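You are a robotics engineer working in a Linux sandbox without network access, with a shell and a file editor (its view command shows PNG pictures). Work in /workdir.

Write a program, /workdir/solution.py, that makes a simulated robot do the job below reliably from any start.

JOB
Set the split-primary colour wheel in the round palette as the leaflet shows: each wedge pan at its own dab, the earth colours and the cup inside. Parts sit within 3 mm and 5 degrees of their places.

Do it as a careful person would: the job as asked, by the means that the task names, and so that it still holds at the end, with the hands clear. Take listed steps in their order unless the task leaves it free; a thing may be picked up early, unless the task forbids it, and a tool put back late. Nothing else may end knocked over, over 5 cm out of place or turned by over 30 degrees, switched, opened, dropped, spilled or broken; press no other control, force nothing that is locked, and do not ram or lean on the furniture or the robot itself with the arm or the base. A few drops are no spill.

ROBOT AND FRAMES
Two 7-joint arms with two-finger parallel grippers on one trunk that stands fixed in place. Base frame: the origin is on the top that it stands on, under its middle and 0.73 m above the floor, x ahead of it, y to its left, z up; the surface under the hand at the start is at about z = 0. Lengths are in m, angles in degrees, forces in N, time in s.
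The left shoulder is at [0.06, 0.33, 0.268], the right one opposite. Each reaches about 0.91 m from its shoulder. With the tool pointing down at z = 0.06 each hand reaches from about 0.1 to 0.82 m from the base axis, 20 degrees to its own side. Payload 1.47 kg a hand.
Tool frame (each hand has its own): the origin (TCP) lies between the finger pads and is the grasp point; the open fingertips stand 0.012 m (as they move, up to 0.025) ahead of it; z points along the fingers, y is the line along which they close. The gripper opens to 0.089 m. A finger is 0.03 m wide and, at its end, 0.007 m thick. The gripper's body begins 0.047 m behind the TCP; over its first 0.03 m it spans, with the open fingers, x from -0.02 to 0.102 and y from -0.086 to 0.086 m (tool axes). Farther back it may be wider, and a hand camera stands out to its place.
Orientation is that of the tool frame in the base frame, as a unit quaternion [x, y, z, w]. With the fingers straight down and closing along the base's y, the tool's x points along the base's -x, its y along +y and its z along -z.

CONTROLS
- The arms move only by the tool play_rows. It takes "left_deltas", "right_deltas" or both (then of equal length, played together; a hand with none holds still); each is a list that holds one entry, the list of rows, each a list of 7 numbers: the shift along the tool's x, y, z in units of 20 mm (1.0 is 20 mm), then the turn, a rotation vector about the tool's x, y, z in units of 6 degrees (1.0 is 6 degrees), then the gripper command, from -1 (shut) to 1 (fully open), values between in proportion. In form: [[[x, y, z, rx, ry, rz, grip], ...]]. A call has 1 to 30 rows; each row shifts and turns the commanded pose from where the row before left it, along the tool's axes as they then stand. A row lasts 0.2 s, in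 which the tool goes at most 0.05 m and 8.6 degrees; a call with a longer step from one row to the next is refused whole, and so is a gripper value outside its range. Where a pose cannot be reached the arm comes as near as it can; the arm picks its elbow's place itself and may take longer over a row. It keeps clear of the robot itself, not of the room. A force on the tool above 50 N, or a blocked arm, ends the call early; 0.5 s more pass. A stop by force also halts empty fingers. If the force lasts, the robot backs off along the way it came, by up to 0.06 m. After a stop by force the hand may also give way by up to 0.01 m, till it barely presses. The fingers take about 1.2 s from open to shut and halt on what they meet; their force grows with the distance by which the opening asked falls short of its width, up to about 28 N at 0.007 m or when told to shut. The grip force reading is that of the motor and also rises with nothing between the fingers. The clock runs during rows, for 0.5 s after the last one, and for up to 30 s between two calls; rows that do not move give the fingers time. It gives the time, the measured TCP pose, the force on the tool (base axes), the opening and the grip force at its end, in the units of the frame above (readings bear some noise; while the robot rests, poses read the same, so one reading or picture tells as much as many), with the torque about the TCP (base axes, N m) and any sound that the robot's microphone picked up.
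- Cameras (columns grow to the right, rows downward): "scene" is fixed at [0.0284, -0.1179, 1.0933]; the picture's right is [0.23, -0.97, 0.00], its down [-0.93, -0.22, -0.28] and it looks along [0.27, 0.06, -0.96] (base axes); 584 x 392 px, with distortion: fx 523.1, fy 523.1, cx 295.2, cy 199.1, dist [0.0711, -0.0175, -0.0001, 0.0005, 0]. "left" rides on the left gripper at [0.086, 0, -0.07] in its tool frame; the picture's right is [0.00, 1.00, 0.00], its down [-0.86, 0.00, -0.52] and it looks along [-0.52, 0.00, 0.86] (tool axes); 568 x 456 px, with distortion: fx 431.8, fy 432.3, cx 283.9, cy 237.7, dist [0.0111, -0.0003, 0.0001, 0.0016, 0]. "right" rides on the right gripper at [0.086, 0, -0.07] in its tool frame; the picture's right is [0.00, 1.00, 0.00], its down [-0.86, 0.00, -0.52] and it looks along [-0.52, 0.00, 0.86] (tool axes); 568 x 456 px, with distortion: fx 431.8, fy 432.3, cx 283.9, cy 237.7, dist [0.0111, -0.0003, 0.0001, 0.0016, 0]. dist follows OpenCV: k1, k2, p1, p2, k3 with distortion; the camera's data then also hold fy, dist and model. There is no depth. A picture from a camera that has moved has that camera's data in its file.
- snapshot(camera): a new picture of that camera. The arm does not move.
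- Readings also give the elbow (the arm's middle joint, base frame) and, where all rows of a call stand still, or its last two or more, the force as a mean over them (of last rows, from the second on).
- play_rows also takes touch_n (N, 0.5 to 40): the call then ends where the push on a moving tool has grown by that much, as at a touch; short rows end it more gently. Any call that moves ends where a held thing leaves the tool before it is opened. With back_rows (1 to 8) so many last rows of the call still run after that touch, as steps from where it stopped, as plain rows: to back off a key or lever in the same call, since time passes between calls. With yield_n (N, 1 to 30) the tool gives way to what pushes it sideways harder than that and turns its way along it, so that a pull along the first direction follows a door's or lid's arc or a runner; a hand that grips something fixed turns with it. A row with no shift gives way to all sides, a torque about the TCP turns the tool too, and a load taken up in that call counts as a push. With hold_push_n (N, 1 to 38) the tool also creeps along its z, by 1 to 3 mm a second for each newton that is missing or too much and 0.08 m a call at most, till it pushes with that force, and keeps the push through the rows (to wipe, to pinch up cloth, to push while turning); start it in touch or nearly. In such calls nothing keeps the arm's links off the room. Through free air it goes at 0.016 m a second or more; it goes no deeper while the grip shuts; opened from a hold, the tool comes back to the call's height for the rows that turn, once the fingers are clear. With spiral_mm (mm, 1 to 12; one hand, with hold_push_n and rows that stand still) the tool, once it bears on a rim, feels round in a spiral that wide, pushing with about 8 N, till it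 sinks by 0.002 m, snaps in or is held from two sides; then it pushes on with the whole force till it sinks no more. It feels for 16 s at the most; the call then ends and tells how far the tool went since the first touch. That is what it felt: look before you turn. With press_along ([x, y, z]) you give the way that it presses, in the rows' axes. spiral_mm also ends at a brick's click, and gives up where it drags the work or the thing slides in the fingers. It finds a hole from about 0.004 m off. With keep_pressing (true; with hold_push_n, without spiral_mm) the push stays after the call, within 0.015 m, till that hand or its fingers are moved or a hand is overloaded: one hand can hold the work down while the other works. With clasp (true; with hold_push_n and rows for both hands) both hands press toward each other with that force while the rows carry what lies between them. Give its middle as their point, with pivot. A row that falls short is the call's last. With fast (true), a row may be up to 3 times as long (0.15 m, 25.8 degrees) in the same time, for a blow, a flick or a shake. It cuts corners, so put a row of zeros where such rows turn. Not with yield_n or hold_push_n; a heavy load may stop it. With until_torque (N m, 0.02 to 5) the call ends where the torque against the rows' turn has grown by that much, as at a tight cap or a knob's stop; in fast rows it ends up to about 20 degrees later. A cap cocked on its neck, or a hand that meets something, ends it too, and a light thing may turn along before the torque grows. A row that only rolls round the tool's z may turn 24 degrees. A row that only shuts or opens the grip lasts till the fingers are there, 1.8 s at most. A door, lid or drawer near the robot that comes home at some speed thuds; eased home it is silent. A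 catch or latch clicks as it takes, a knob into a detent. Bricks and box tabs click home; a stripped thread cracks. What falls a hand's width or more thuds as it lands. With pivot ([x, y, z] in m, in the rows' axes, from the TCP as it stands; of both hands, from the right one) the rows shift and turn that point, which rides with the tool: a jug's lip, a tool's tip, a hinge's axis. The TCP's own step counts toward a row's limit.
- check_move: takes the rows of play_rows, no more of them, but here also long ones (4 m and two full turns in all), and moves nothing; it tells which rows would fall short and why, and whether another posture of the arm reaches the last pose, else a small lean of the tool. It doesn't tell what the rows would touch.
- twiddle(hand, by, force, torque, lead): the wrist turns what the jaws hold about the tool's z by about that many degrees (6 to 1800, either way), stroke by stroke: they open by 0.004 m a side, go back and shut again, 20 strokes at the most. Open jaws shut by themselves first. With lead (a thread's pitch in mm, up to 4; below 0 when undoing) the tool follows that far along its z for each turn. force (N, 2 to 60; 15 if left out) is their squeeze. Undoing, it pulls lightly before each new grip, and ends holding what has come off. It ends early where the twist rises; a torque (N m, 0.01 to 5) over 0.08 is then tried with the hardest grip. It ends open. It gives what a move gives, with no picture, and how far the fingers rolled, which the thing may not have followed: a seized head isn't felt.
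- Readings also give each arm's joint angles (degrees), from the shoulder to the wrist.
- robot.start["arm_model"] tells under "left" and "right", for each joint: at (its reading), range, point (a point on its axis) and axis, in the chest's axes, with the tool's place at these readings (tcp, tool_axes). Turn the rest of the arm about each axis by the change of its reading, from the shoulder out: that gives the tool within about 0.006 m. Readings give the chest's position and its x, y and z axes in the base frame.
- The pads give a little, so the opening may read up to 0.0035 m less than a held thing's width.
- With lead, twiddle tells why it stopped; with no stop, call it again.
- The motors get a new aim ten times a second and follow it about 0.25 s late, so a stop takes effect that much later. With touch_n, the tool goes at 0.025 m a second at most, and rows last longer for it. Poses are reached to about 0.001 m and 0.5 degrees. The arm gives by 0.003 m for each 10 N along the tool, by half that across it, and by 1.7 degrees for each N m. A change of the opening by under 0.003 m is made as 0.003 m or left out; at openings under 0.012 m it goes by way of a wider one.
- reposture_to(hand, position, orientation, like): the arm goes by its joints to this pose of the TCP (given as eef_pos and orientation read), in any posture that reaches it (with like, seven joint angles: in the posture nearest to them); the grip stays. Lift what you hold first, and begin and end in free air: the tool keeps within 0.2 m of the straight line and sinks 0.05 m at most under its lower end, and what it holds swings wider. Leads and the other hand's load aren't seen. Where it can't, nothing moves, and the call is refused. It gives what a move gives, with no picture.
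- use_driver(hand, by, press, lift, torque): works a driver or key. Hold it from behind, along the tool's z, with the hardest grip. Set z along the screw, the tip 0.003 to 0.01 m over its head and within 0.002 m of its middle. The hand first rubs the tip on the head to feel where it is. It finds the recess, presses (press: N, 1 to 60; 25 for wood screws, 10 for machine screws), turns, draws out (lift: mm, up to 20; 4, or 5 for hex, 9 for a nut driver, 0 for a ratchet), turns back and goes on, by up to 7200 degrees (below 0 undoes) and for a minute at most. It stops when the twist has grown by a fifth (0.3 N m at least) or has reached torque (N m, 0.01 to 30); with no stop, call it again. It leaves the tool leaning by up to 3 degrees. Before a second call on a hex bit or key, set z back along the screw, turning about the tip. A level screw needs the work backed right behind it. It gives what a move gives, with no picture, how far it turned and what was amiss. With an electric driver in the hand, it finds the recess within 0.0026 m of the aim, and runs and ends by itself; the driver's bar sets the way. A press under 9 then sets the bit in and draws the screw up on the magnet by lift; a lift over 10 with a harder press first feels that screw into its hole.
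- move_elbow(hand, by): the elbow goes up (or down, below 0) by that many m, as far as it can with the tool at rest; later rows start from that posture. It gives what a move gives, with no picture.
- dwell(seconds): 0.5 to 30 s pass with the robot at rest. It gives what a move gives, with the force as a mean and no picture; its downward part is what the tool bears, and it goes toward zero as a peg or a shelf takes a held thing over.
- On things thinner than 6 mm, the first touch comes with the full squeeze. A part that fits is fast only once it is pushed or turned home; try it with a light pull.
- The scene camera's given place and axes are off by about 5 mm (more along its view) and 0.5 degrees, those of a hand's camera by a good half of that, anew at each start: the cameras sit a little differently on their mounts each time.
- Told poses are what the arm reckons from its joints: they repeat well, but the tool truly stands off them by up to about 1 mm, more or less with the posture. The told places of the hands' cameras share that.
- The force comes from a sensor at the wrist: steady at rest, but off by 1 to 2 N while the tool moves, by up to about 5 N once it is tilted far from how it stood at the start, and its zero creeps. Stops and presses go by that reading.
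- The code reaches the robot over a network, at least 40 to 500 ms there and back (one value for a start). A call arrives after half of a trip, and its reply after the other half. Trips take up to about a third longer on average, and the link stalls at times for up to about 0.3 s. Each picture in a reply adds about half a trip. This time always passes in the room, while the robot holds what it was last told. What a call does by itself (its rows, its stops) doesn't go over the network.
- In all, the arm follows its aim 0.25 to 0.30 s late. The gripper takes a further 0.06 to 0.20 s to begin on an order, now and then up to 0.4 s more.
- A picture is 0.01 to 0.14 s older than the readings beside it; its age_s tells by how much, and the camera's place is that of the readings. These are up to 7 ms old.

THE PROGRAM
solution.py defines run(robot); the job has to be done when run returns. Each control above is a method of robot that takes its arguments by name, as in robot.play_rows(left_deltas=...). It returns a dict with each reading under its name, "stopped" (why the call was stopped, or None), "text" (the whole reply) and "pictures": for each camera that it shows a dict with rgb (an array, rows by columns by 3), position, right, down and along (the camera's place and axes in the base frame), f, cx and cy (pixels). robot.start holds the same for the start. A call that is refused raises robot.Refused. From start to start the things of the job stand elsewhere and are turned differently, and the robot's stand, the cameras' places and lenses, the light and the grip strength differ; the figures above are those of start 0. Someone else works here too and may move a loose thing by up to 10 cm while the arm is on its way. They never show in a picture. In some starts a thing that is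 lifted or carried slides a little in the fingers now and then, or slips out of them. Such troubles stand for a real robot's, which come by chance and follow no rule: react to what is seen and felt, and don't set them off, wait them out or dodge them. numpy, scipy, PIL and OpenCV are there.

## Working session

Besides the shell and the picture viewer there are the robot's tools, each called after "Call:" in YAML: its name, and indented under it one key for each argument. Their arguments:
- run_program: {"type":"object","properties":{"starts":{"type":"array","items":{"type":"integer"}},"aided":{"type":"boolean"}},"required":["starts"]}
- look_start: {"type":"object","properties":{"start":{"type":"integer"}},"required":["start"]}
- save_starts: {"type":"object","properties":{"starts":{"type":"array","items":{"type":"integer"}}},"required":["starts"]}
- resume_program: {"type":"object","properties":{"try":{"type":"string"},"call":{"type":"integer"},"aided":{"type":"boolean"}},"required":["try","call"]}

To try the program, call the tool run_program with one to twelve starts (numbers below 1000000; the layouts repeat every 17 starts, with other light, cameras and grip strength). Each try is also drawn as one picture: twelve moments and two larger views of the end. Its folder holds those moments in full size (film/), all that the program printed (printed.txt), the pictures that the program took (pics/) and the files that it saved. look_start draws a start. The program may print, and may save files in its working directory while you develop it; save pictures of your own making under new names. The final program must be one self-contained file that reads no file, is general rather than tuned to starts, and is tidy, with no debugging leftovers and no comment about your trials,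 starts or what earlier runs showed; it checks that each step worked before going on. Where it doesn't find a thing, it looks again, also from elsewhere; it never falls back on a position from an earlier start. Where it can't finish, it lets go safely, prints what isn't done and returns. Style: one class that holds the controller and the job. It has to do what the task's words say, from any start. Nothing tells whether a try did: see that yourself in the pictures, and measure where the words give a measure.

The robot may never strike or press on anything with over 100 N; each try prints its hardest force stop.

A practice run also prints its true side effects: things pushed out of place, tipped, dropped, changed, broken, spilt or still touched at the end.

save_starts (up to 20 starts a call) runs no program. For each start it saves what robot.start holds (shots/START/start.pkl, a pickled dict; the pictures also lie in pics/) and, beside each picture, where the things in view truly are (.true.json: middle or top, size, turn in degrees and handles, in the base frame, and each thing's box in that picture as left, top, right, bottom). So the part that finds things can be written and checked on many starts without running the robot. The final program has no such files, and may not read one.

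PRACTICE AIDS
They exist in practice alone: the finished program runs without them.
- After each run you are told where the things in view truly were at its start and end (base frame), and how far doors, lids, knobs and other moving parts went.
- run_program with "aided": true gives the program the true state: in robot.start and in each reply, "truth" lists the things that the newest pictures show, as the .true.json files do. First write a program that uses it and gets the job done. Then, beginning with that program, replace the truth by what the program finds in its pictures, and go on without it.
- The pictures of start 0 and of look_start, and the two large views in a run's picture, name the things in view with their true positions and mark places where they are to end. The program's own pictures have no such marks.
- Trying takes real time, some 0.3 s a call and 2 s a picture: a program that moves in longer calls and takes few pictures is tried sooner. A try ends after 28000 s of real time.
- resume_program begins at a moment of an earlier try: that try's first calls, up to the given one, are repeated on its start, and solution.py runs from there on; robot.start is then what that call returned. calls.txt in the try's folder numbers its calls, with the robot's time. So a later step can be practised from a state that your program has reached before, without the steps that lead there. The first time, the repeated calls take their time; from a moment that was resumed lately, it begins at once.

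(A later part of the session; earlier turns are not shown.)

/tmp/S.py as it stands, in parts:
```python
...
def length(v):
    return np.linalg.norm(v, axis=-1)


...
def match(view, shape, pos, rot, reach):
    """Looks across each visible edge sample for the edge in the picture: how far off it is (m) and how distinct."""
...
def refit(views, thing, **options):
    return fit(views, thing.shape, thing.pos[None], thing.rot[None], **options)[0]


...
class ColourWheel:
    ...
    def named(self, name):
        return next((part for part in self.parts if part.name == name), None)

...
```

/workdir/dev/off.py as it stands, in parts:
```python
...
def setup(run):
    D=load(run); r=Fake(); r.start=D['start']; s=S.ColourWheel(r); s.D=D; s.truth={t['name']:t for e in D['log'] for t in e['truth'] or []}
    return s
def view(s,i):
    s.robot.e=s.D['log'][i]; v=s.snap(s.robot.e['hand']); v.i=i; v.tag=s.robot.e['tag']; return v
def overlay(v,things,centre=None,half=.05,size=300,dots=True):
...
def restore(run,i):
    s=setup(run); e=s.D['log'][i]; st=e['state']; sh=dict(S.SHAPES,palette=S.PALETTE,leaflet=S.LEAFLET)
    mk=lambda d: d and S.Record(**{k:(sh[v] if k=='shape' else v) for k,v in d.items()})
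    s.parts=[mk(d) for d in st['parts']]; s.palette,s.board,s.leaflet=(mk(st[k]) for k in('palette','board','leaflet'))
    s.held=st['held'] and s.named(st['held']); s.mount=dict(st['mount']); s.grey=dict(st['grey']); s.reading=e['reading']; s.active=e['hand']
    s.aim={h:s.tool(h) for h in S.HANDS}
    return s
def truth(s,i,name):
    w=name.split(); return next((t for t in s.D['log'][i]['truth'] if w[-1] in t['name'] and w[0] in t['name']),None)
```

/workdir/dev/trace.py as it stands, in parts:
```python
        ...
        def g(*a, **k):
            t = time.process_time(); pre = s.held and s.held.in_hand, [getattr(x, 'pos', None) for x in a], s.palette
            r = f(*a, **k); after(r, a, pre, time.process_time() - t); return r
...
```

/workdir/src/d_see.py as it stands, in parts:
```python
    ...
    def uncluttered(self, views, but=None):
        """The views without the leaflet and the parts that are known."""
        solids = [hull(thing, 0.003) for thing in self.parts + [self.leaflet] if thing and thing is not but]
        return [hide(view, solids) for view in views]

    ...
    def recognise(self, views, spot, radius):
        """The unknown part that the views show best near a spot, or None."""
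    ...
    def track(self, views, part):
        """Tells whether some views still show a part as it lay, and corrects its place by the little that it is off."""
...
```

Call:
run_program:
  starts: [2000,2001,2004,2007,2011,2016,1031,1040]
  aided: true

```text
start 2000: the program ran to its end; ended at 3016 s after 2209 calls; force stops 0; side effects: none; picture: runs/027_start2000/film.png
truly, at the start (base frame, m): scarlet wedge pan middle [0.338, 0.457, 0.022], turned -26.0 degrees; mixed orange wedge pan middle [0.188, -0.109, 0.019], turned 15.0 degrees; gamboge wedge pan middle [0.412, 0.245, 0.022], turned -133.0 degrees; lemon yellow wedge pan middle [0.384, -0.206, 0.022], turned -154.0 degrees; phthalo blue wedge pan middle [0.419, -0.363, 0.022], turned 123.0 degrees; ultramarine wedge pan middle [0.308, 0.362, 0.022], turned 99.0 degrees; mixed violet wedge pan middle [0.458, -0.13, 0.022], turned -92.0 degrees; permanent rose wedge pan middle [0.214, -0.342, 0.022], turned 46.0 degrees; yellow ochre round pan middle [0.334, 0.219, 0.022], turned 179.0 degrees; red sienna round pan middle [0.226, -0.166, 0.022], turned -14.0 degrees; raw umber round pan middle [0.474, 0.395, 0.022], turned 31.0 degrees; sap green round pan middle [0.317, -0.357, 0.022], turned 167.0 degrees; indigo round pan middle [0.234, 0.383, 0.022], turned -38.0 degrees; cool grey round pan middle [0.378, -0.108, 0.022], turned -40.0 degrees; steel dipper cup middle [0.534, -0.205, 0.018], turned 100.0 degrees; round palette middle [0.34, 0.055, 0.02], turned -90.0 degrees
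truly, at the end (base frame, m): scarlet wedge pan middle [0.43, 0.023, 0.03], turned -110.0 degrees; mixed orange wedge pan middle [0.185, -0.109, 0.018], turned 13.0 degrees; gamboge wedge pan middle [0.324, -0.039, 0.03], turned 171.0 degrees; lemon yellow wedge pan middle [0.269, -0.006, 0.03], turned 130.0 degrees; mixed green wedge pan middle [0.493, -0.423, 0.01], turned 0.0 degrees; phthalo blue wedge pan middle [0.267, 0.116, 0.03], turned 50.0 degrees; ultramarine wedge pan middle [0.324, 0.148, 0.03], turned 10.0 degrees; mixed violet wedge pan middle [0.387, 0.137, 0.03], turned -30.0 degrees; permanent rose wedge pan middle [0.429, 0.087, 0.03], turned -69.0 degrees; yellow ochre round pan middle [0.383, 0.031, 0.03], turned -167.0 degrees; red sienna round pan middle [0.341, 0.006, 0.03], turned -85.0 degrees; raw umber round pan middle [0.298, 0.03, 0.03], turned 85.0 degrees; sap green round pan middle [0.298, 0.079, 0.03], turned -73.0 degrees; indigo round pan middle [0.34, 0.103, 0.03], turned 72.0 degrees; cool grey round pan middle [0.383, 0.079, 0.03], turned -7.0 degrees; steel dipper cup middle [0.34, 0.055, 0.04], turned -132.0 degrees
Stopped: the mixed green would not go into its place
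Not done: mixed green, mixed orange

pics 345 cpu 177

start 2001: the program ran to its end; ended at 1104 s after 725 calls; force stops 0; side effects: none; picture: runs/027_start2001/film.png
truly, at the start (base frame, m): scarlet wedge pan middle [0.313, 0.328, 0.022], turned -45.0 degrees; mixed orange wedge pan middle [0.292, -0.241, 0.022], turned -92.0 degrees; gamboge wedge pan middle [0.414, 0.173, 0.022], turned -169.0 degrees; lemon yellow wedge pan middle [0.395, -0.342, 0.022], turned -94.0 degrees; mixed green wedge pan middle [0.226, 0.167, 0.022], turned 15.0 degrees; phthalo blue wedge pan middle [0.475, -0.436, 0.022], turned 102.0 degrees; ultramarine wedge pan middle [0.34, 0.243, 0.022], turned -3.0 degrees; mixed violet wedge pan middle [0.447, -0.225, 0.022], turned 87.0 degrees; permanent rose wedge pan middle [0.268, -0.472, 0.022], turned -97.0 degrees; yellow ochre round pan middle [0.34, 0.155, 0.022], turned -90.0 degrees; red sienna round pan middle [0.175, -0.306, 0.015], turned -87.0 degrees; raw umber round pan middle [0.427, 0.295, 0.022], turned 3.0 degrees; sap green round pan middle [0.35, -0.459, 0.022], turned 21.0 degrees; indigo round pan middle [0.184, 0.274, 0.01], turned 101.0 degrees; cool grey round pan middle [0.364, -0.219, 0.022], turned 112.0 degrees; steel dipper cup middle [0.455, -0.302, 0.032], turned 35.0 degrees
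truly, at the end (base frame, m): scarlet wedge pan middle [0.43, -0.077, 0.03], turned -110.0 degrees; mixed orange wedge pan middle [0.387, -0.126, 0.03], turned -150.0 degrees; gamboge wedge pan middle [0.323, -0.138, 0.03], turned 170.0 degrees; lemon yellow wedge pan middle [0.268, -0.105, 0.03], turned 130.0 degrees; mixed green wedge pan middle [0.246, -0.045, 0.03], turned 90.0 degrees; phthalo blue wedge pan middle [0.267, 0.016, 0.03], turned 50.0 degrees; ultramarine wedge pan middle [0.324, 0.049, 0.03], turned 10.0 degrees; mixed violet wedge pan middle [0.388, 0.037, 0.03], turned -30.0 degrees; permanent rose wedge pan middle [0.429, -0.012, 0.03], turned -70.0 degrees; yellow ochre round pan middle [0.382, -0.07, 0.03], turned -5.0 degrees; red sienna round pan middle [0.34, -0.093, 0.03], turned 40.0 degrees; raw umber round pan middle [0.298, -0.069, 0.03], turned 4.0 degrees; sap green round pan middle [0.298, -0.02, 0.03], turned 34.0 degrees; indigo round pan middle [0.341, 0.004, 0.03], turned 62.0 degrees; cool grey round pan middle [0.382, -0.021, 0.03], turned 158.0 degrees; steel dipper cup middle [0.34, -0.044, 0.04], turned 35.0 degrees
The colour wheel is set.

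pics 129 cpu 79

start 2004: the program ran to its end; ended at 687 s after 381 calls; force stops 0; side effects: wheel grey on the floor; picture: runs/027_start2004/film.png
truly, at the start (base frame, m): scarlet wedge pan middle [0.374, 0.433, 0.022], turned 31.0 degrees; mixed orange wedge pan middle [0.263, -0.125, 0.022], turned -151.0 degrees; gamboge wedge pan middle [0.432, 0.255, 0.022], turned 169.0 degrees; lemon yellow wedge pan middle [0.368, -0.209, 0.022], turned 92.0 degrees; mixed green wedge pan middle [0.221, 0.23, 0.022], turned -43.0 degrees; phthalo blue wedge pan middle [0.404, -0.322, 0.022], turned 150.0 degrees; ultramarine wedge pan middle [0.374, 0.331, 0.022], turned 88.0 degrees; mixed violet wedge pan middle [0.432, -0.145, 0.022], turned 0.0 degrees; permanent rose wedge pan middle [0.201, -0.253, 0.022], turned 8.0 degrees; yellow ochre round pan middle [0.357, 0.224, 0.022], turned -31.0 degrees; red sienna round pan middle [0.266, -0.199, 0.022], turned -173.0 degrees; raw umber round pan middle [0.462, 0.327, 0.022], turned 7.0 degrees; sap green round pan middle [0.315, -0.342, 0.022], turned -87.0 degrees; indigo round pan middle [0.184, 0.37, 0.01], turned 63.0 degrees; cool grey round pan middle [0.36, -0.116, 0.022], turned 176.0 degrees; steel dipper cup middle [0.471, -0.205, 0.032], turned -57.0 degrees
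truly, at the end (base frame, m): scarlet wedge pan middle [0.374, 0.433, 0.022], turned 31.0 degrees; mixed orange wedge pan middle [0.263, -0.125, 0.022], turned -151.0 degrees; gamboge wedge pan middle [0.432, 0.255, 0.022], turned 169.0 degrees; lemon yellow wedge pan middle [0.368, -0.209, 0.022], turned 92.0 degrees; mixed green wedge pan middle [0.221, 0.23, 0.022], turned -43.0 degrees; phthalo blue wedge pan middle [0.404, -0.322, 0.022], turned 150.0 degrees; ultramarine wedge pan middle [0.374, 0.331, 0.022], turned 88.0 degrees; mixed violet wedge pan middle [0.432, -0.145, 0.022], turned 0.0 degrees; permanent rose wedge pan middle [0.201, -0.253, 0.022], turned 8.0 degrees; yellow ochre round pan middle [0.383, 0.031, 0.03], turned -32.0 degrees; red sienna round pan middle [0.34, 0.005, 0.03], turned -129.0 degrees; raw umber round pan middle [0.298, 0.031, 0.03], turned -68.0 degrees; sap green round pan middle [0.315, -0.342, 0.022], turned -87.0 degrees; indigo round pan middle [0.184, 0.37, 0.01], turned 63.0 degrees; steel dipper cup middle [0.471, -0.205, 0.032], turned -57.0 degrees
Stopped: the cool grey is nowhere to be seen
Not done: cool grey, indigo, sap green, steel cup, permanent rose, scarlet, lemon yellow, gamboge, phthalo blue, ultramarine, mixed violet, mixed green, mixed orange

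pics 87 cpu 102

start 2007: the program ran to its end; ended at 1892 s after 1050 calls; force stops 0; side effects: none; picture: runs/027_start2007/film.png
truly, at the start (base frame, m): scarlet wedge pan middle [0.364, 0.3, 0.022], turned 27.0 degrees; mixed orange wedge pan middle [0.227, -0.277, 0.022], turned 128.0 degrees; gamboge wedge pan middle [0.403, 0.109, 0.022], turned 130.0 degrees; lemon yellow wedge pan middle [0.316, -0.418, 0.022], turned 178.0 degrees; phthalo blue wedge pan middle [0.427, -0.497, 0.022], turned 77.0 degrees; ultramarine wedge pan middle [0.34, 0.193, 0.022], turned -3.0 degrees; mixed violet wedge pan middle [0.398, -0.291, 0.022], turned -80.0 degrees; permanent rose wedge pan middle [0.188, -0.493, 0.018], turned 60.0 degrees; yellow ochre round pan middle [0.34, 0.105, 0.022], turned -90.0 degrees; red sienna round pan middle [0.177, -0.376, 0.015], turned -91.0 degrees; raw umber round pan middle [0.438, 0.234, 0.022], turned 91.0 degrees; sap green round pan middle [0.287, -0.552, 0.015], turned -1.0 degrees; cool grey round pan middle [0.34, -0.295, 0.022], turned -90.0 degrees; steel dipper cup middle [0.468, -0.414, 0.032], turned 86.0 degrees; colour wheel leaflet middle [0.608, -0.168, 0.133], turned -90.0 degrees; round palette middle [0.34, -0.095, 0.02], turned -90.0 degrees
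truly, at the end (base frame, m): scarlet wedge pan middle [0.429, -0.127, 0.03], turned -110.0 degrees; mixed orange wedge pan middle [0.387, -0.177, 0.03], turned -150.0 degrees; gamboge wedge pan middle [0.323, -0.187, 0.03], turned 170.0 degrees; lemon yellow wedge pan middle [0.268, -0.155, 0.03], turned 130.0 degrees; mixed green wedge pan middle [0.245, -0.095, 0.03], turned 90.0 degrees; phthalo blue wedge pan middle [0.267, -0.035, 0.03], turned 50.0 degrees; ultramarine wedge pan middle [0.323, -0.002, 0.03], turned 10.0 degrees; mixed violet wedge pan middle [0.387, -0.012, 0.03], turned -30.0 degrees; permanent rose wedge pan middle [0.429, -0.063, 0.03], turned -70.0 degrees; yellow ochre round pan middle [0.382, -0.119, 0.03], turned 8.0 degrees; red sienna round pan middle [0.34, -0.143, 0.03], turned -159.0 degrees; raw umber round pan middle [0.298, -0.119, 0.03], turned 99.0 degrees; sap green round pan middle [0.298, -0.07, 0.03], turned 10.0 degrees; indigo round pan middle [0.341, -0.046, 0.03], turned -137.0 degrees; cool grey round pan middle [0.382, -0.07, 0.03], turned -29.0 degrees; steel dipper cup middle [0.34, -0.094, 0.04], turned 97.0 degrees
The colour wheel is set.

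pics 205 cpu 127

start 2011: the program ran to its end; ended at 1358 s after 919 calls; force stops 0; side effects: none; picture: runs/027_start2011/film.png
truly, at the start (base frame, m): scarlet wedge pan middle [0.354, 0.42, 0.022], turned -106.0 degrees; mixed orange wedge pan middle [0.233, -0.122, 0.022], turned -134.0 degrees; gamboge wedge pan middle [0.39, 0.234, 0.022], turned 98.0 degrees; lemon yellow wedge pan middle [0.36, -0.277, 0.022], turned 177.0 degrees; mixed green wedge pan middle [0.234, 0.281, 0.022], turned -145.0 degrees; phthalo blue wedge pan middle [0.429, -0.374, 0.022], turned 136.0 degrees; ultramarine wedge pan middle [0.34, 0.343, 0.022], turned -3.0 degrees; mixed violet wedge pan middle [0.465, -0.164, 0.022], turned -106.0 degrees; permanent rose wedge pan middle [0.206, -0.325, 0.022], turned -149.0 degrees; yellow ochre round pan middle [0.34, 0.255, 0.022], turned -90.0 degrees; red sienna round pan middle [0.188, -0.205, 0.016], turned 63.0 degrees; raw umber round pan middle [0.423, 0.382, 0.022], turned 118.0 degrees; sap green round pan middle [0.348, -0.397, 0.015], turned -1.0 degrees; indigo round pan middle [0.163, 0.394, 0.01], turned 105.0 degrees; cool grey round pan middle [0.355, -0.104, 0.022], turned -160.0 degrees; steel dipper cup middle [0.474, -0.242, 0.032], turned -109.0 degrees
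truly, at the end (base frame, m): scarlet wedge pan middle [0.428, 0.023, 0.03], turned -110.0 degrees; mixed orange wedge pan middle [0.387, -0.026, 0.03], turned -150.0 degrees; gamboge wedge pan middle [0.324, -0.038, 0.03], turned 170.0 degrees; lemon yellow wedge pan middle [0.268, -0.006, 0.03], turned 130.0 degrees; mixed green wedge pan middle [0.245, 0.054, 0.03], turned 90.0 degrees; phthalo blue wedge pan middle [0.268, 0.116, 0.03], turned 50.0 degrees; ultramarine wedge pan middle [0.324, 0.148, 0.03], turned 10.0 degrees; mixed violet wedge pan middle [0.387, 0.137, 0.03], turned -30.0 degrees; permanent rose wedge pan middle [0.428, 0.087, 0.03], turned -70.0 degrees; yellow ochre round pan middle [0.382, 0.031, 0.03], turned -120.0 degrees; red sienna round pan middle [0.34, 0.006, 0.03], turned -3.0 degrees; raw umber round pan middle [0.298, 0.031, 0.03], turned -2.0 degrees; sap green round pan middle [0.298, 0.08, 0.03], turned 11.0 degrees; indigo round pan middle [0.34, 0.104, 0.03], turned -16.0 degrees; cool grey round pan middle [0.382, 0.08, 0.03], turned -96.0 degrees; steel dipper cup middle [0.34, 0.055, 0.04], turned -94.0 degrees
The colour wheel is set.

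pics 174 cpu 109

start 2016: the program ran to its end; ended at 1351 s after 880 calls; force stops 0; side effects: none; picture: runs/027_start2016/film.png
truly, at the start (base frame, m): scarlet wedge pan middle [0.279, 0.292, 0.022], turned 125.0 degrees; mixed orange wedge pan middle [0.253, -0.289, 0.022], turned -88.0 degrees; gamboge wedge pan middle [0.382, 0.105, 0.022], turned 169.0 degrees; lemon yellow wedge pan middle [0.288, -0.37, 0.022], turned 148.0 degrees; mixed green wedge pan middle [0.134, 0.081, 0.015], turned -89.0 degrees; phthalo blue wedge pan middle [0.44, -0.534, 0.015], turned 50.0 degrees; ultramarine wedge pan middle [0.275, 0.191, 0.022], turned -12.0 degrees; mixed violet wedge pan middle [0.396, -0.276, 0.022], turned -134.0 degrees; yellow ochre round pan middle [0.29, 0.105, 0.022], turned -90.0 degrees; red sienna round pan middle [0.17, -0.362, 0.022], turned -147.0 degrees; raw umber round pan middle [0.382, 0.166, 0.022], turned 120.0 degrees; sap green round pan middle [0.276, -0.444, 0.022], turned -157.0 degrees; indigo round pan middle [0.152, 0.228, 0.022], turned 149.0 degrees; cool grey round pan middle [0.312, -0.255, 0.022], turned -13.0 degrees; steel dipper cup middle [0.421, -0.382, 0.032], turned -159.0 degrees; colour wheel leaflet middle [0.56, -0.055, 0.133], turned -90.0 degrees
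truly, at the end (base frame, m): scarlet wedge pan middle [0.379, -0.127, 0.03], turned -110.0 degrees; mixed orange wedge pan middle [0.337, -0.178, 0.03], turned -150.0 degrees; gamboge wedge pan middle [0.273, -0.188, 0.03], turned 170.0 degrees; lemon yellow wedge pan middle [0.218, -0.156, 0.03], turned 130.0 degrees; mixed green wedge pan middle [0.195, -0.094, 0.03], turned 90.0 degrees; phthalo blue wedge pan middle [0.217, -0.035, 0.03], turned 50.0 degrees; ultramarine wedge pan middle [0.274, -0.002, 0.03], turned 10.0 degrees; mixed violet wedge pan middle [0.337, -0.013, 0.03], turned -30.0 degrees; permanent rose wedge pan middle [0.379, -0.063, 0.03], turned -70.0 degrees; yellow ochre round pan middle [0.332, -0.12, 0.03], turned -90.0 degrees; red sienna round pan middle [0.291, -0.145, 0.03], turned -31.0 degrees; raw umber round pan middle [0.247, -0.119, 0.03], turned 60.0 degrees; sap green round pan middle [0.248, -0.07, 0.03], turned 9.0 degrees; indigo round pan middle [0.291, -0.046, 0.03], turned -78.0 degrees; cool grey round pan middle [0.333, -0.071, 0.03], turned 31.0 degrees; steel dipper cup middle [0.29, -0.096, 0.04], turned -54.0 degrees
The colour wheel is set.

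pics 156 cpu 107

start 1031: the program ran to its end; ended at 1610 s after 1035 calls; force stops 0; side effects: none; picture: runs/027_start1031/film.png
truly, at the start (base frame, m): scarlet wedge pan middle [0.338, 0.457, 0.022], turned -26.0 degrees; mixed orange wedge pan middle [0.188, -0.109, 0.019], turned 15.0 degrees; gamboge wedge pan middle [0.412, 0.245, 0.022], turned -133.0 degrees; lemon yellow wedge pan middle [0.384, -0.206, 0.022], turned -154.0 degrees; mixed green wedge pan middle [0.172, 0.298, 0.016], turned 87.0 degrees; phthalo blue wedge pan middle [0.419, -0.363, 0.022], turned 123.0 degrees; ultramarine wedge pan middle [0.308, 0.362, 0.022], turned 99.0 degrees; mixed violet wedge pan middle [0.458, -0.13, 0.022], turned -92.0 degrees; permanent rose wedge pan middle [0.214, -0.342, 0.022], turned 46.0 degrees; yellow ochre round pan middle [0.334, 0.219, 0.022], turned 179.0 degrees; red sienna round pan middle [0.226, -0.166, 0.022], turned -14.0 degrees; raw umber round pan middle [0.474, 0.395, 0.022], turned 31.0 degrees; sap green round pan middle [0.317, -0.357, 0.022], turned 167.0 degrees; cool grey round pan middle [0.378, -0.108, 0.022], turned -40.0 degrees; steel dipper cup middle [0.534, -0.205, 0.018], turned 100.0 degrees; round palette middle [0.34, 0.055, 0.02], turned -90.0 degrees
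truly, at the end (base frame, m): scarlet wedge pan middle [0.429, 0.023, 0.03], turned -110.0 degrees; mixed orange wedge pan middle [0.187, -0.109, 0.019], turned 15.0 degrees; gamboge wedge pan middle [0.324, -0.039, 0.03], turned 170.0 degrees; lemon yellow wedge pan middle [0.268, -0.005, 0.03], turned 130.0 degrees; mixed green wedge pan middle [0.55, -0.305, 0.01], turned 0.0 degrees; phthalo blue wedge pan middle [0.268, 0.115, 0.03], turned 50.0 degrees; ultramarine wedge pan middle [0.324, 0.148, 0.03], turned 10.0 degrees; mixed violet wedge pan middle [0.388, 0.137, 0.03], turned -30.0 degrees; permanent rose wedge pan middle [0.429, 0.087, 0.03], turned -70.0 degrees; yellow ochre round pan middle [0.382, 0.031, 0.03], turned -167.0 degrees; red sienna round pan middle [0.341, 0.006, 0.03], turned -30.0 degrees; raw umber round pan middle [0.298, 0.031, 0.03], turned -30.0 degrees; sap green round pan middle [0.298, 0.079, 0.03], turned -110.0 degrees; indigo round pan middle [0.341, 0.103, 0.03], turned -81.0 degrees; cool grey round pan middle [0.382, 0.079, 0.03], turned 3.0 degrees; steel dipper cup middle [0.34, 0.055, 0.04], turned -158.0 degrees
Stopped: the mixed green would not go into its place
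Not done: mixed green, mixed orange

pics 184 cpu 143

start 1040: the program ran to its end; ended at 994 s after 575 calls; force stops 0; side effects: none; picture: runs/027_start1040/film.png
truly, at the start (base frame, m): scarlet wedge pan middle [0.391, 0.337, 0.022], turned 165.0 degrees; mixed orange wedge pan middle [0.251, -0.21, 0.022], turned 170.0 degrees; gamboge wedge pan middle [0.432, 0.155, 0.022], turned 169.0 degrees; lemon yellow wedge pan middle [0.351, -0.365, 0.022], turned 113.0 degrees; mixed green wedge pan middle [0.221, 0.14, 0.022], turned 91.0 degrees; phthalo blue wedge pan middle [0.478, -0.43, 0.022], turned -57.0 degrees; ultramarine wedge pan middle [0.371, 0.238, 0.022], turned 61.0 degrees; mixed violet wedge pan middle [0.447, -0.242, 0.022], turned -118.0 degrees; permanent rose wedge pan middle [0.242, -0.455, 0.022], turned -155.0 degrees; yellow ochre round pan middle [0.34, 0.167, 0.022], turned 105.0 degrees; red sienna round pan middle [0.281, -0.318, 0.022], turned 115.0 degrees; raw umber round pan middle [0.433, 0.259, 0.022], turned -93.0 degrees; sap green round pan middle [0.35, -0.445, 0.022], turned -146.0 degrees; indigo round pan middle [0.16, 0.267, 0.01], turned -32.0 degrees; cool grey round pan middle [0.335, -0.203, 0.022], turned 89.0 degrees; steel dipper cup middle [0.432, -0.333, 0.032], turned -90.0 degrees
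truly, at the end (base frame, m): scarlet wedge pan middle [0.43, -0.077, 0.03], turned -110.0 degrees; mixed orange wedge pan middle [0.388, -0.126, 0.03], turned -150.0 degrees; gamboge wedge pan middle [0.324, -0.138, 0.03], turned 171.0 degrees; lemon yellow wedge pan middle [0.268, -0.106, 0.03], turned 130.0 degrees; mixed green wedge pan middle [0.245, -0.046, 0.03], turned 90.0 degrees; phthalo blue wedge pan middle [0.268, 0.015, 0.03], turned 50.0 degrees; ultramarine wedge pan middle [0.324, 0.048, 0.03], turned 11.0 degrees; mixed violet wedge pan middle [0.387, 0.036, 0.03], turned -30.0 degrees; permanent rose wedge pan middle [0.429, -0.012, 0.03], turned -70.0 degrees; yellow ochre round pan middle [0.383, -0.069, 0.03], turned 44.0 degrees; red sienna round pan middle [0.34, -0.093, 0.03], turned 114.0 degrees; raw umber round pan middle [0.298, -0.069, 0.03], turned -93.0 degrees; sap green round pan middle [0.298, -0.021, 0.03], turned -88.0 degrees; indigo round pan middle [0.341, 0.004, 0.03], turned -56.0 degrees; cool grey round pan middle [0.383, -0.021, 0.03], turned 77.0 degrees; steel dipper cup middle [0.339, -0.045, 0.04], turned 2.0 degrees
The colour wheel is set.

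pics 97 cpu 66
```

```bash
cd /workdir && grep -E "INJECT" runs/027_start2004/trace.txt | tail -2; echo; awk '/PLAN mixed green/{p=1} p' runs/027_start1031/trace.txt | grep -vE "rec .* None|pal True|enlist|forget|  rec" | cut -c1-170 | head -48
```

```text
 411 #48 INJECT cool grey
 448 #52 INJECT cool grey

 831 #94 PLAN mixed green 90.0 left final False cost 18.4 w 0.020 open 0.036 tooltilt 60 up [-0.3 -0.6  0.7] cpu 0.4
 842 #95   track mixed green True q0.68 free 0.72 moved [-1.3 -0.1 -0. ]
 850 #95   spot (array([411.8, 273.7,  58.5]), 47.69999999999999, array([-15.,  25.,   0., 109.,  25.,  89., -65.]))
 886 #98 PLAN mixed green 180.0 left final False cost 23.9 w 0.031 open 0.047 tooltilt 15 up [ 0. -0. -1.] cpu 0.1
 891 #99   track mixed green True q0.70 free 0.66 moved [-0.2 -0.3  0. ]
 899 #99   spot (array([401.4, 389.2,  44.1]), 15.0, array([-17.,  -7.,   0., 146.,  18.,  49.,  50.]))
 923 #102 PLAN mixed green 180.0 left final False cost 23.8 w 0.031 open 0.047 tooltilt 15 up [-0. -0. -1.] cpu 0.1
 928 #103   track mixed green True q0.75 free 0.74 moved [-0.4 -0.6  0. ]
 935 #103   spot (array([372.8, 539. ,  31.7]), 15.0, array([-37.,   3.,   0., 133.,   7.,  57.,  19.]))
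 960 #106 PLAN mixed green 180.0 left final False cost 23.9 w 0.031 open 0.047 tooltilt 15 up [ 0.  0. -1.] cpu 0.1
 965 #107   track mixed green True q0.72 free 0.72 moved [-0.5 -0.2 -0. ]
 973 #107   spot (array([254.3, 596.4,  32. ]), 15.0, array([-50.,  -5.,   0., 144.,  -9.,  55., -24.]))
 996 #110 PLAN mixed green 180.0 left final False cost 23.8 w 0.031 open 0.047 tooltilt 0 up [-0. -0. -1.] cpu 0.2
1000 #111   track mixed green False q0.32 free 0.61 moved [-2.1 -0.7  0. ]
1000 #111 NO PICK mixed green 0.0471
1036 #117 PLAN mixed green 180.0 left final False cost 23.9 w 0.031 open 0.047 tooltilt 15 up [-0.  0. -1.] cpu 0.2
1041 #118   track mixed green True q0.60 free 0.67 moved [-0.1 -0.2  0. ]
1050 #118   spot (array([486.3, 533.6,  31.9]), 15.0, array([-26.,   4.,   0., 140.,   4.,  21.,  -9.]))
1075 #121 PLAN mixed green 180.0 left final False cost 24.1 w 0.031 open 0.047 tooltilt 15 up [ 0.  0. -1.] cpu 0.2
1081 #122   track mixed green True q0.64 free 0.64 moved [-0.5  0.1 -0. ]
1089 #122   spot (array([554.4, 416.6,  31.6]), 15.0, array([-11.,  25.,   0., 102.,   3.,  67.,   8.]))
1114 #125 PLAN mixed green 180.0 left final False cost 24.1 w 0.031 open 0.047 tooltilt 15 up [ 0. -0. -1.] cpu 0.1
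1120 #126   track mixed green False q0.35 free 0.57 moved [-2.4 -0.6  0. ]
1120 #126 NO PICK mixed green 0.0467
1152 #132 PLAN mixed green 180.0 left final False cost 24.2 w 0.031 open 0.047 tooltilt 15 up [-0. -0. -1.] cpu 0.1
1159 #133   track mixed green True q0.63 free 0.64 moved [-0.2 -0.1 -0. ]
1168 #133   spot (array([336.9, 236.5,  43.8]), 15.0, array([ 19., -34.,   0., 175.,   1.,  24.,  -2.]))
1191 #136 PLAN mixed green 180.0 left final False cost 23.9 w 0.031 open 0.047 tooltilt 15 up [ 0.  0. -1.] cpu 0.1
1197 #137   track mixed green True q0.60 free 0.64 moved [ 0.   0.1 -0. ]
1205 #137   spot (array([336.8, 326.5,  43.9]), 15.0, array([ -1., -38.,   0., 177.,  12.,  28., -31.]))
1212 #137   lower set_down short 1.1 [-0.6 -0.2  1.1]
1230 #140 PLAN mixed green 180.0 left final False cost 23.8 w 0.031 open 0.047 tooltilt 15 up [-0. -0. -1.] cpu 0.2
1235 #141   track mixed green True q0.60 free 0.65 moved [-0.1  0.   0. ]
1243 #141   spot (array([ 278.9, -121.2,   44.1]), 15.0, array([ 64.,   9.,   0., 134.,  -3.,  22.,   7.]))
1270 #144 PLAN mixed green 180.0 right final False cost 24.0 w 0.031 open 0.047 tooltilt 15 up [-0. -0. -1.] cpu 0.3
1279 #145   track mixed green True q0.65 free 0.64 moved [-0.6 -0.7 -0. ]
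1287 #145   spot (array([ 404.8, -128. ,   43.6]), 15.0, array([ 24.,   3.,   0., 136.,  18.,  50.,  52.]))
1309 #148 PLAN mixed green 180.0 right final False cost 23.9 w 0.031 open 0.047 tooltilt 15 up [ 0. -0. -1.] cpu 0.3
1314 #149   track mixed green True q0.59 free 0.59 moved [0.1 0.  0. ]
1322 #149   spot (array([ 368.9, -241.1,   44.4]), 15.0, array([ 23., -17.,   0., 158., -24.,  40., -78.]))
1346 #152 PLAN mixed green 180.0 right final False cost 23.9 w 0.031 open 0.047 tooltilt 15 up [ 0. -0. -1.] cpu 0.3
1352 #153   track mixed green True q0.60 free 0.61 moved [-0.3  0.3  0. ]
1360 #153   spot (array([ 374.6, -422. ,   32.1]), 15.0, array([-10.,  -8.,   0., 147., -15.,  52., -40.]))
1384 #156 PLAN mixed green 180.0 right final False cost 23.9 w 0.031 open 0.047 tooltilt 0 up [-0.  0. -1.] cpu 0.3
1389 #157   track mixed green False q0.31 free 0.60 moved [-2.4 -1.4  0. ]
1389 #157 NO PICK mixed green 0.0467
1417 #163 PLAN mixed green 180.0 right final False cost 23.9 w 0.031 open 0.047 tooltilt 30 up [ 0. -0. -1.] cpu 0.3
1422 #164   track mixed green True q0.49 free 0.58 moved [-0.1 -0.1  0. ]
```

```bash
cd /workdir && cat > /tmp/t5.py <<'E'
from dev.off import *
s=restore('027_start1031',95)
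for i in (95,96,98): print(i,truth(s,i,'mixed green'))
p=s.named('mixed green'); print(p.rot[:,2],p.colour,p.quality)
E
python /tmp/t5.py; grep -n -B4 "enlist mixed green" runs/027_start1031/trace.txt | head -8 | cut -c1-150;  grep -n -B4 "enlist mixed green" runs/027_start2000/trace.txt | head -6| cut -c1-150; awk '/PLAN mixed green/{p=1} p' runs/027_start2000/trace.txt | grep -E "PLAN|INJECT|SHOVE" | cut -c1-130 | head -8; grep -hE "PLAN .* 1[5-8][0-9]\.[0-9] " runs/027_start20{01,07,11,16}/trace.txt | cut -c1-130 | head -20
```

```text
95 {'name': 'mixed green wedge pan', 'centre': [0.172, 0.298, 0.016], 'size': [0.072, 0.031, 0.02], 'yaw': 87.0, 'tilt': 90, 'foot_top_z': [0.0, 0.031]}
96 {'name': 'mixed green wedge pan', 'centre': [0.406, 0.279, 0.022], 'size': [0.072, 0.031, 0.02], 'yaw': -95.0, 'tilt': 180, 'foot_top_z': [0.012, 0.032]}
98 {'name': 'mixed green wedge pan', 'centre': [0.406, 0.279, 0.022], 'size': [0.072, 0.031, 0.02], 'yaw': -95.0, 'tilt': 180, 'foot_top_z': [0.012, 0.032]}
[ 0.999 -0.048  0.   ] [116.296 101.584  70.937] 0.5256592619518988
32-  89 #17   rec [475. 485.] None
33-  89 #17   rec [175. 329.] wedge [174.  298.3  15.5] t90.0 q0.65 s72 cNone
34- 122 #20   rec [174. 298.] wedge [173.5 298.2  15.5] t90.0 q0.56 s77 c[162. 139.  97.]
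35- 132 #22   rec [174. 298.] wedge [173.8 298.1  15.5] t90.0 q0.53 s68 c[116. 102.  71.]
36: 132 #22   enlist mixed green 14
--
184- 842 #95   track mixed green True q0.68 free 0.72 moved [-1.3 -0.1 -0. ]
185- 850 #95   spot (array([411.8, 273.7,  58.5]), 47.69999999999999, array([-15.,  25.,   0., 109.,  25.,  89., -65.]))
53-  99 #17   rec [ 424. -213.] None
54-  99 #17   rec [ 196. -159.] None
55- 142 #20   rec [172. 298.] wedge [172.  297.7  12.7] t85.9 q0.51 s66 c[147. 125.  86.]
56- 154 #22   rec [172. 298.] wedge [172.  297.9  12.5] t85.9 q0.49 s57 c[161. 141.  99.]
57: 154 #22   enlist mixed green 15
--
1303 #154 PLAN mixed green 85.9 None cpu 0.6
1303 #154 SHOVE mixed green ('left', array([179.3, 359.8,  46.2, 179.3, 299.8,  46.2]), 30.0) cpu 7.0
1366 #163 PLAN mixed green 90.0 left final False cost 16.2 w 0.020 open 0.036 tooltilt 30 up [-0.6  0.3  0.7] cpu 0.3
1415 #169 PLAN mixed green 90.0 left final False cost 15.3 w 0.020 open 0.036 tooltilt 15 up [-0.6  0.2  0.7] cpu 0.3
1454 #173 PLAN mixed green 0.0 left final True cost 1.8 w 0.031 open 0.047 tooltilt 0 up [0. 0. 1.] cpu 0.2
1546 #184 PLAN mixed green 0.0 left final True cost 2.2 w 0.031 open 0.047 tooltilt 0 up [0. 0. 1.] cpu 0.1
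1639 #194 PLAN mixed green 0.0 left final True cost 2.2 w 0.031 open 0.047 tooltilt 0 up [0. 0. 1.] cpu 0.1
1730 #204 PLAN mixed green 0.0 left final True cost 1.9 w 0.031 open 0.047 tooltilt 0 up [0. 0. 1.] cpu 0.1
 510 #62 PLAN indigo 180.0 left final False cost 22.6 w 0.030 open 0.046 tooltilt 30 up [ 1. -0. -0.] cpu 0.3
 488 #57 PLAN yellow ochre 180.0 left final False cost 22.3 w 0.030 open 0.046 tooltilt 30 up [-0.5  0.9 -0. ] cpu 0.3
 536 #64 PLAN yellow ochre 180.0 left final False cost 22.1 w 0.030 open 0.046 tooltilt 30 up [-0.7  0.7 -0. ] cpu 0.3
 579 #71 PLAN yellow ochre 180.0 right final False cost 22.5 w 0.030 open 0.046 tooltilt 30 up [-0.3  1.  -0. ] cpu 0.4
 630 #78 PLAN yellow ochre 180.0 right final False cost 22.8 w 0.030 open 0.046 tooltilt 30 up [-0.7  0.7 -0. ] cpu 0.3
 678 #85 PLAN yellow ochre 180.0 left final False cost 22.9 w 0.030 open 0.039 tooltilt 30 up [-1.   0.3 -0. ] cpu 0.3
 728 #92 PLAN yellow ochre 180.0 right final False cost 22.8 w 0.030 open 0.046 tooltilt 30 up [-1.  0. -0.] cpu 0.3
 777 #99 PLAN yellow ochre 170.2 left final False cost 22.7 w 0.030 open 0.046 tooltilt 22 up [-0.5  0.9 -0. ] cpu 0.3
1031 #122 PLAN indigo 180.0 left final False cost 22.0 w 0.030 open 0.046 tooltilt 30 up [ 0.5 -0.9 -0. ] cpu 0.3
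 296 #39 PLAN cool grey 180.0 right final False cost 22.1 w 0.030 open 0.046 tooltilt 30 up [ 0.9 -0.5 -0. ] cpu 0.4
 467 #60 PLAN cool grey 180.0 right final False cost 22.1 w 0.030 open 0.046 tooltilt 30 up [-0.9 -0.5 -0. ] cpu 0.4
```

```bash
cd /workdir && awk '$1>=1454 && $1<=1546' runs/027_start2000/trace.txt | cut -c1-150 | head -26; echo; awk '$1>=488 && $1<=630' runs/027_start2007/trace.txt | grep -vE "enlist|forget" | cut -c1-150 | head -20; cat > /tmp/t5.py <<'E'
from dev.off import *
s=restore('027_start2000',176)
T=[]
for i in (174,175,176,180):
    s=restore('027_start2000',i); v=view(s,i); T.append(overlay(v,[s.palette],None,size=480) if i>174 else overlay(v,[s.named('mixed green')],None,size=480))
    print(i,[ (t['name'][:12],t['centre'],t['yaw'],t.get('tilt')) for t in s.D['log'][i]['truth'] if any(k in t['name'] for k in ('mixed green','lemon','phthalo','palette'))])
cv2.imwrite('/tmp/o.png',np.hstack(T[:3]))
E
python /tmp/t5.py
```

```text
1454 #173   rec [398. 385.] wedge [405.3 387.8  22. ] t0.0 q0.84 s259 c[ 19. 109.  30.]
1454 #173   enlist mixed green 16
1454 #173 PLAN mixed green 0.0 left final True cost 1.8 w 0.031 open 0.047 tooltilt 0 up [0. 0. 1.] cpu 0.2
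1459 #174   track mixed green True q0.88 free 0.88 moved [-0.3 -0.6 -0. ]
1469 #175   inhand q0.61 free 0.59 d1.4 [-0.3 -1.1 -0.1] [-0.1  0.1  0. ] 0.0308
1469 #175   pal False q0.57 [0. 0. 0.]
1472 #176   pal True q0.50 [-2.6 -4.7 -0.4]
1478 #177   inhand q0.53 free 0.55 d0.8 [0. 0. 0.] [0. 0. 0.] 0.0308
1478 #177   pal True q0.33 [-0.2  1.6  0. ]
1482 #177   lower seat short 8.5 [-0.1  0.1  1.1]
1484 #177   lower seat short 20.0 [-0.4  0.2  0.1]
1486 #178   inhand q0.53 free 0.56 d0.4 [0. 0. 0.] [0. 0. 0.] 0.0308
1486 #178   pal False q0.28 [0. 0. 0.]
1490 #178   lower seat short 8.6 [-0.3 -0.2  1.6]
1492 #178   lower seat short 20.1 [ 0.   0.2 -0.4]
1494 #179   inhand q0.55 free 0.56 d0.3 [0. 0. 0.] [0. 0. 0.] 0.0308
1494 #179   pal False q0.28 [0. 0. 0.]
1498 #179   lower seat short 8.7 [-0.1 -0.4  1.3]
1499 #179   lower seat short 20.2 [ 0.1  0.2 -0.3]
1502 #180   inhand q0.21 free 0.59 d1.7 [-0.4 -0.   3.4] [-0.  -0.3 -0.2] 0.0308
1502 #180   pal True q0.32 [0.2 0.1 0. ]
1506 #180   lower seat short 7.6 [0.  0.1 1.1]
1507 #180   lower seat short 19.1 [ 0.  -0.1  0.1]
1509 #181   inhand q0.57 free 0.57 d0.4 [0. 0. 0.] [0. 0. 0.] 0.0308
1509 #181   pal True q0.36 [ 0.2 -0.1  0. ]
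1514 #181   lower seat short 7.6 [0.  0.  1.3]

 488 #57   rec [381.  64.] pan [381.7  64.5  22. ] t180.0 q0.69 s54 cNone
 488 #57 PLAN yellow ochre 180.0 left final False cost 22.3 w 0.030 open 0.046 tooltilt 30 up [-0.5  0.9 -0. ] cpu 0.3
 496 #58   track yellow ochre False q0.44 free 0.61 moved [-2.8 -3.7 -0. ]
 496 #58 NO PICK yellow ochre 0.0464
 515 #61   pal True q0.87 [-0.   0.2  0. ]
 515 #61   rec [376.  61.] pan [381.5  64.1  22. ] t180.0 q0.68 s68 cNone
 536 #64   rec [381.  64.] pan [381.6  64.7  22. ] t180.0 q0.69 s55 cNone
 536 #64 PLAN yellow ochre 180.0 left final False cost 22.1 w 0.030 open 0.046 tooltilt 30 up [-0.7  0.7 -0. ] cpu 0.3
 543 #65   track yellow ochre False q0.43 free 0.65 moved [-3.7 -2.9 -0. ]
 543 #65 NO PICK yellow ochre 0.0464
 562 #68   pal True q0.74 [ 0.3  0.1 -0. ]
 562 #68   rec [376.  61.] pan [381.5  64.3  22. ] t180.0 q0.67 s67 cNone
 579 #71   rec [381.  64.] pan [381.6  64.7  22. ] t180.0 q0.70 s67 cNone
 579 #71 PLAN yellow ochre 180.0 right final False cost 22.5 w 0.030 open 0.046 tooltilt 30 up [-0.3  1.  -0. ] cpu 0.4
 590 #72   track yellow ochre False q0.40 free 0.61 moved [-0.1 -4.1  0. ]
 590 #72 NO PICK yellow ochre 0.046
 610 #75   pal True q0.82 [0.3 0.3 0. ]
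 610 #75   rec [380.  61.] pan [382.2  64.3  22. ] t180.0 q0.65 s64 cNone
 630 #78   rec [382.  64.] pan [382.3  64.5  22. ] t180.0 q0.69 s61 cNone
 630 #78 PLAN yellow ochre 180.0 right final False cost 22.8 w 0.030 open 0.046 tooltilt 30 up [-0.7  0.7 -0. ] cpu 0.3
174 [('lemon yellow', [0.267, -0.006, 0.03], 131.0, 0), ('mixed green ', [0.406, 0.387, 0.022], 126.0, 0), ('phthalo blue', [0.267, 0.116, 0.03], 50.0, 0)]
175 [('lemon yellow', [0.267, -0.006, 0.03], 131.0, 0), ('mixed green ', [0.247, 0.058, 0.082], 90.0, 0), ('phthalo blue', [0.267, 0.116, 0.03], 50.0, 0)]
176 [('lemon yellow', [0.267, -0.006, 0.03], 131.0, 0), ('mixed green ', [0.309, 0.031, 0.266], 40.0, 23), ('phthalo blue', [0.267, 0.116, 0.03], 50.0, 0)]
180 [('lemon yellow', [0.267, -0.006, 0.03], 130.0, 0), ('mixed green ', [0.268, -0.006, 0.079], 130.0, 0), ('phthalo blue', [0.267, 0.116, 0.03], 50.0, 0)]
```

View /tmp/o.png

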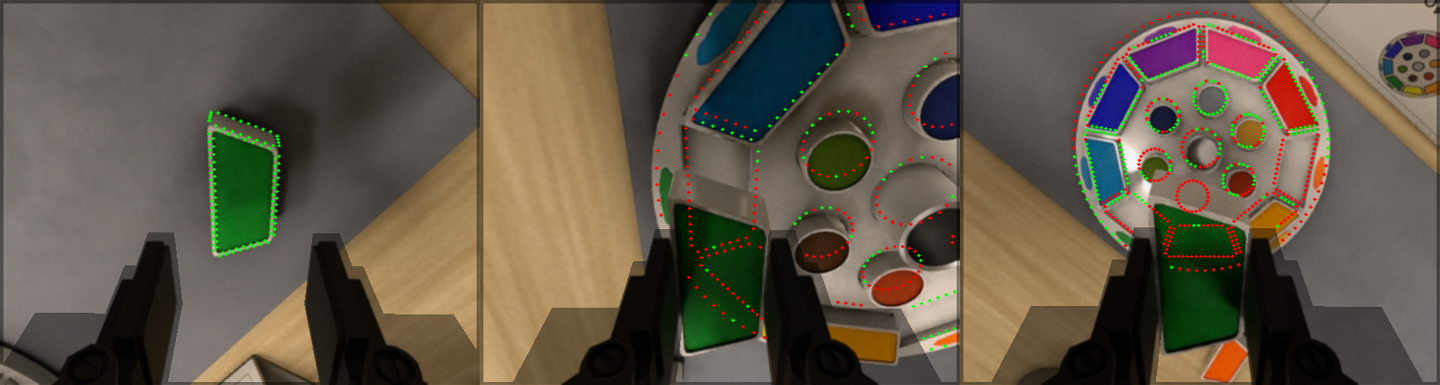

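```bash
cd /workdir && grep " cal " runs/027_start2000/trace.txt; cat > /tmp/t5.py <<'E'
from dev.off import *
s=setup('027_start2000'); L=s.D['log']; last=None
for i,e in enumerate(L[:180]):
    p=e['state']['palette']
    if p is None: continue
    d=((p['pos']-(.34,.055,.027))*1e3).round(1)
    if i>110 and (last is None or abs(d-last).max()>.25): print(i,L[i-1]['tag'],L[i-1]['hand'],d,round(p.get('quality',0),2),round(p.get('seen',0),2))
    last=d
T=[]
for i in (58,65,72):
    s=restore('027_start2007',i); v=view(s,i); p=s.named('yellow ochre'); V=s.uncluttered([v],p)
    f=S.refit(V,p,spread=(.01,.01,1e-6,1e-5,1e-5,.3)); g=S.refit(V,p,reaches=(.0015,.001),spread=(.01,.01,1e-6,1e-5,1e-5,.3))
    print(i,truth(s,i,'yellow ochre')['centre'],p.pos,f.pos,round(f.quality,2),g.pos,round(g.quality,2)); T+=[overlay(v,[p],p.pos,.035,230),overlay(v,[f],p.pos,.035,230)]
cv2.imwrite('/tmp/o.png',np.hstack(T))
E
python /tmp/t5.py
```

```text
  59 #9 cal 6 [340.  55.  27.] 0.35 [-1.5  0.8 -5.2  1.6  1.4 -0.9]
  99 #17 cal 6 [340.   54.7  27. ] -0.2 [-2.7 -1.9 -2.8 -0.5 -4.1  2.4]
123 seat left [ 0.8 -0.1  0.3] 0.8 0.98
126 seat right [0.4 0.1 0.3] 0.7 1.04
133 seat right [ 0.2 -0.3  0.3] 0.56 1.19
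136 seat right [ 0.2 -0.6  0.3] 0.71 0.43
139 seat left [-0.2 -0.1  0.3] 0.61 0.27
142 seat right [-0.6  0.1  0.3] 0.62 0.47
145 seat left [-0.5  0.9  0.3] 0.73 0.34
148 seat right [0.3 0.7 0.3] 0.58 0.33
151 seat left [0.3 1.3 0.3] 0.74 0.34
154 seat right [ 0.5 -0.4  0.3] 0.59 0.19
159 hunt left [2.3 3.6 0.7] 0.85 0.41
177 seat left [-0.3 -1.2  0.3] 0.5 1.22
178 seat left [-0.6  0.4  0.3] 0.33 0.2
58 [0.382, 0.064, 0.022] [0.382 0.064 0.022] [0.379 0.061 0.022] 0.44 [0.382 0.065 0.022] 0.41
65 [0.382, 0.064, 0.022] [0.382 0.065 0.022] [0.378 0.062 0.022] 0.43 [0.382 0.065 0.022] 0.38
72 [0.382, 0.064, 0.022] [0.382 0.065 0.022] [0.381 0.061 0.022] 0.4 [0.383 0.065 0.022] 0.4
```

View /tmp/o.png

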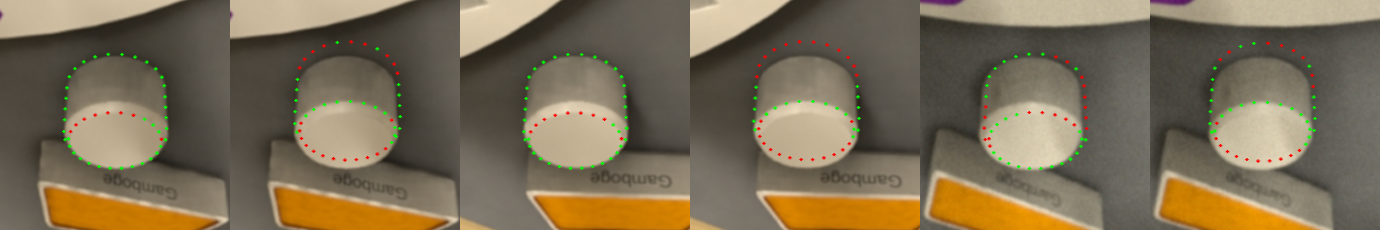

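```bash
cd /workdir && cat > dev/reg.py <<'E'
from dev.off import *
import re,pickle
tilt=lambda r: float(np.degrees(np.arccos(np.clip(r[2,2],-1,1))))
out={}
for run in sys.argv[2:]:
    s0=setup(run); L=s0.D['log']; seen={}
    import show; D=s0.D
    import dev.off as O; O.load=lambda r:D
    done=set()
    for l in open('runs/%s/trace.txt'%run):
        m=re.match(r'\s*\d+ #(\d+)\s+rec \[\s*(\S+)\s+(\S+)\s*\]',l)
        if m:
            i=int(m[1])
            if i in done or L[i]['tag']!='inspect': continue
            done.add(i); second=i-2 in done and L[i-2]['tag']=='inspect'
            spot=np.array([float(m[2])/1e3,float(m[3])/1e3,.025])
            T={t['name']:t for k in range(i-2,i+1) for t in L[k]['truth'] or [] if 'pan' in t['name'] or 'cup' in t['name']}
            s=restore(run,i)
            T=[t for t in T.values() if S.length((t['centre']-spot)[:2])<.03 and all(S.length(p.pos-t['centre'])>.01 for p in s.parts)]
            key=(T[0]['name'],T[0].get('tilt')) if T else None
            seen[key]=seen.get(key,0)+1
            if seen[key]>(5 if key is None or key[1] else 1): continue
            idx=[i-3,i-1,i] if second else [i-2,i-1,i]
            f=s.recognise([view(s,k) for k in idx],spot,.03)
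            out[run,i,'rec']=(key,f and (round(float(f.quality),2),round(tilt(f.rot)),T and round(1e3*float(S.length(f.pos-T[0]['centre'])),1)))
        m=re.match(r'\s*\d+ #(\d+)\s+track (.*?) (True|False)',l)
        if m and L[int(m[1])]['tag'] in('pick','shove'):
            i=int(m[1]); s=restore(run,i); p=s.named(m[2]); t=truth(s,i,m[2])
            if t and t.get('tilt',0)>5: e=round(1e3*float(S.length(p.pos-t['centre'])),1); ok=s.track([view(s,i)],p); out[run,i,'trk']=((m[2],t['tilt']),(ok,e,round(1e3*float(S.length(p.pos-t['centre'])),1)))
pickle.dump(out,open(sys.argv[1],'wb')); print(len(out))
E
R="027_start2000 027_start2001 027_start2007 027_start2011 027_start2016 027_start1031 024_start1022 024_start1026"; time python dev/reg.py /tmp/before.pkl $R
```

```text
94
real	0m23.960s
user	0m25.133s
sys	0m0.684s
```

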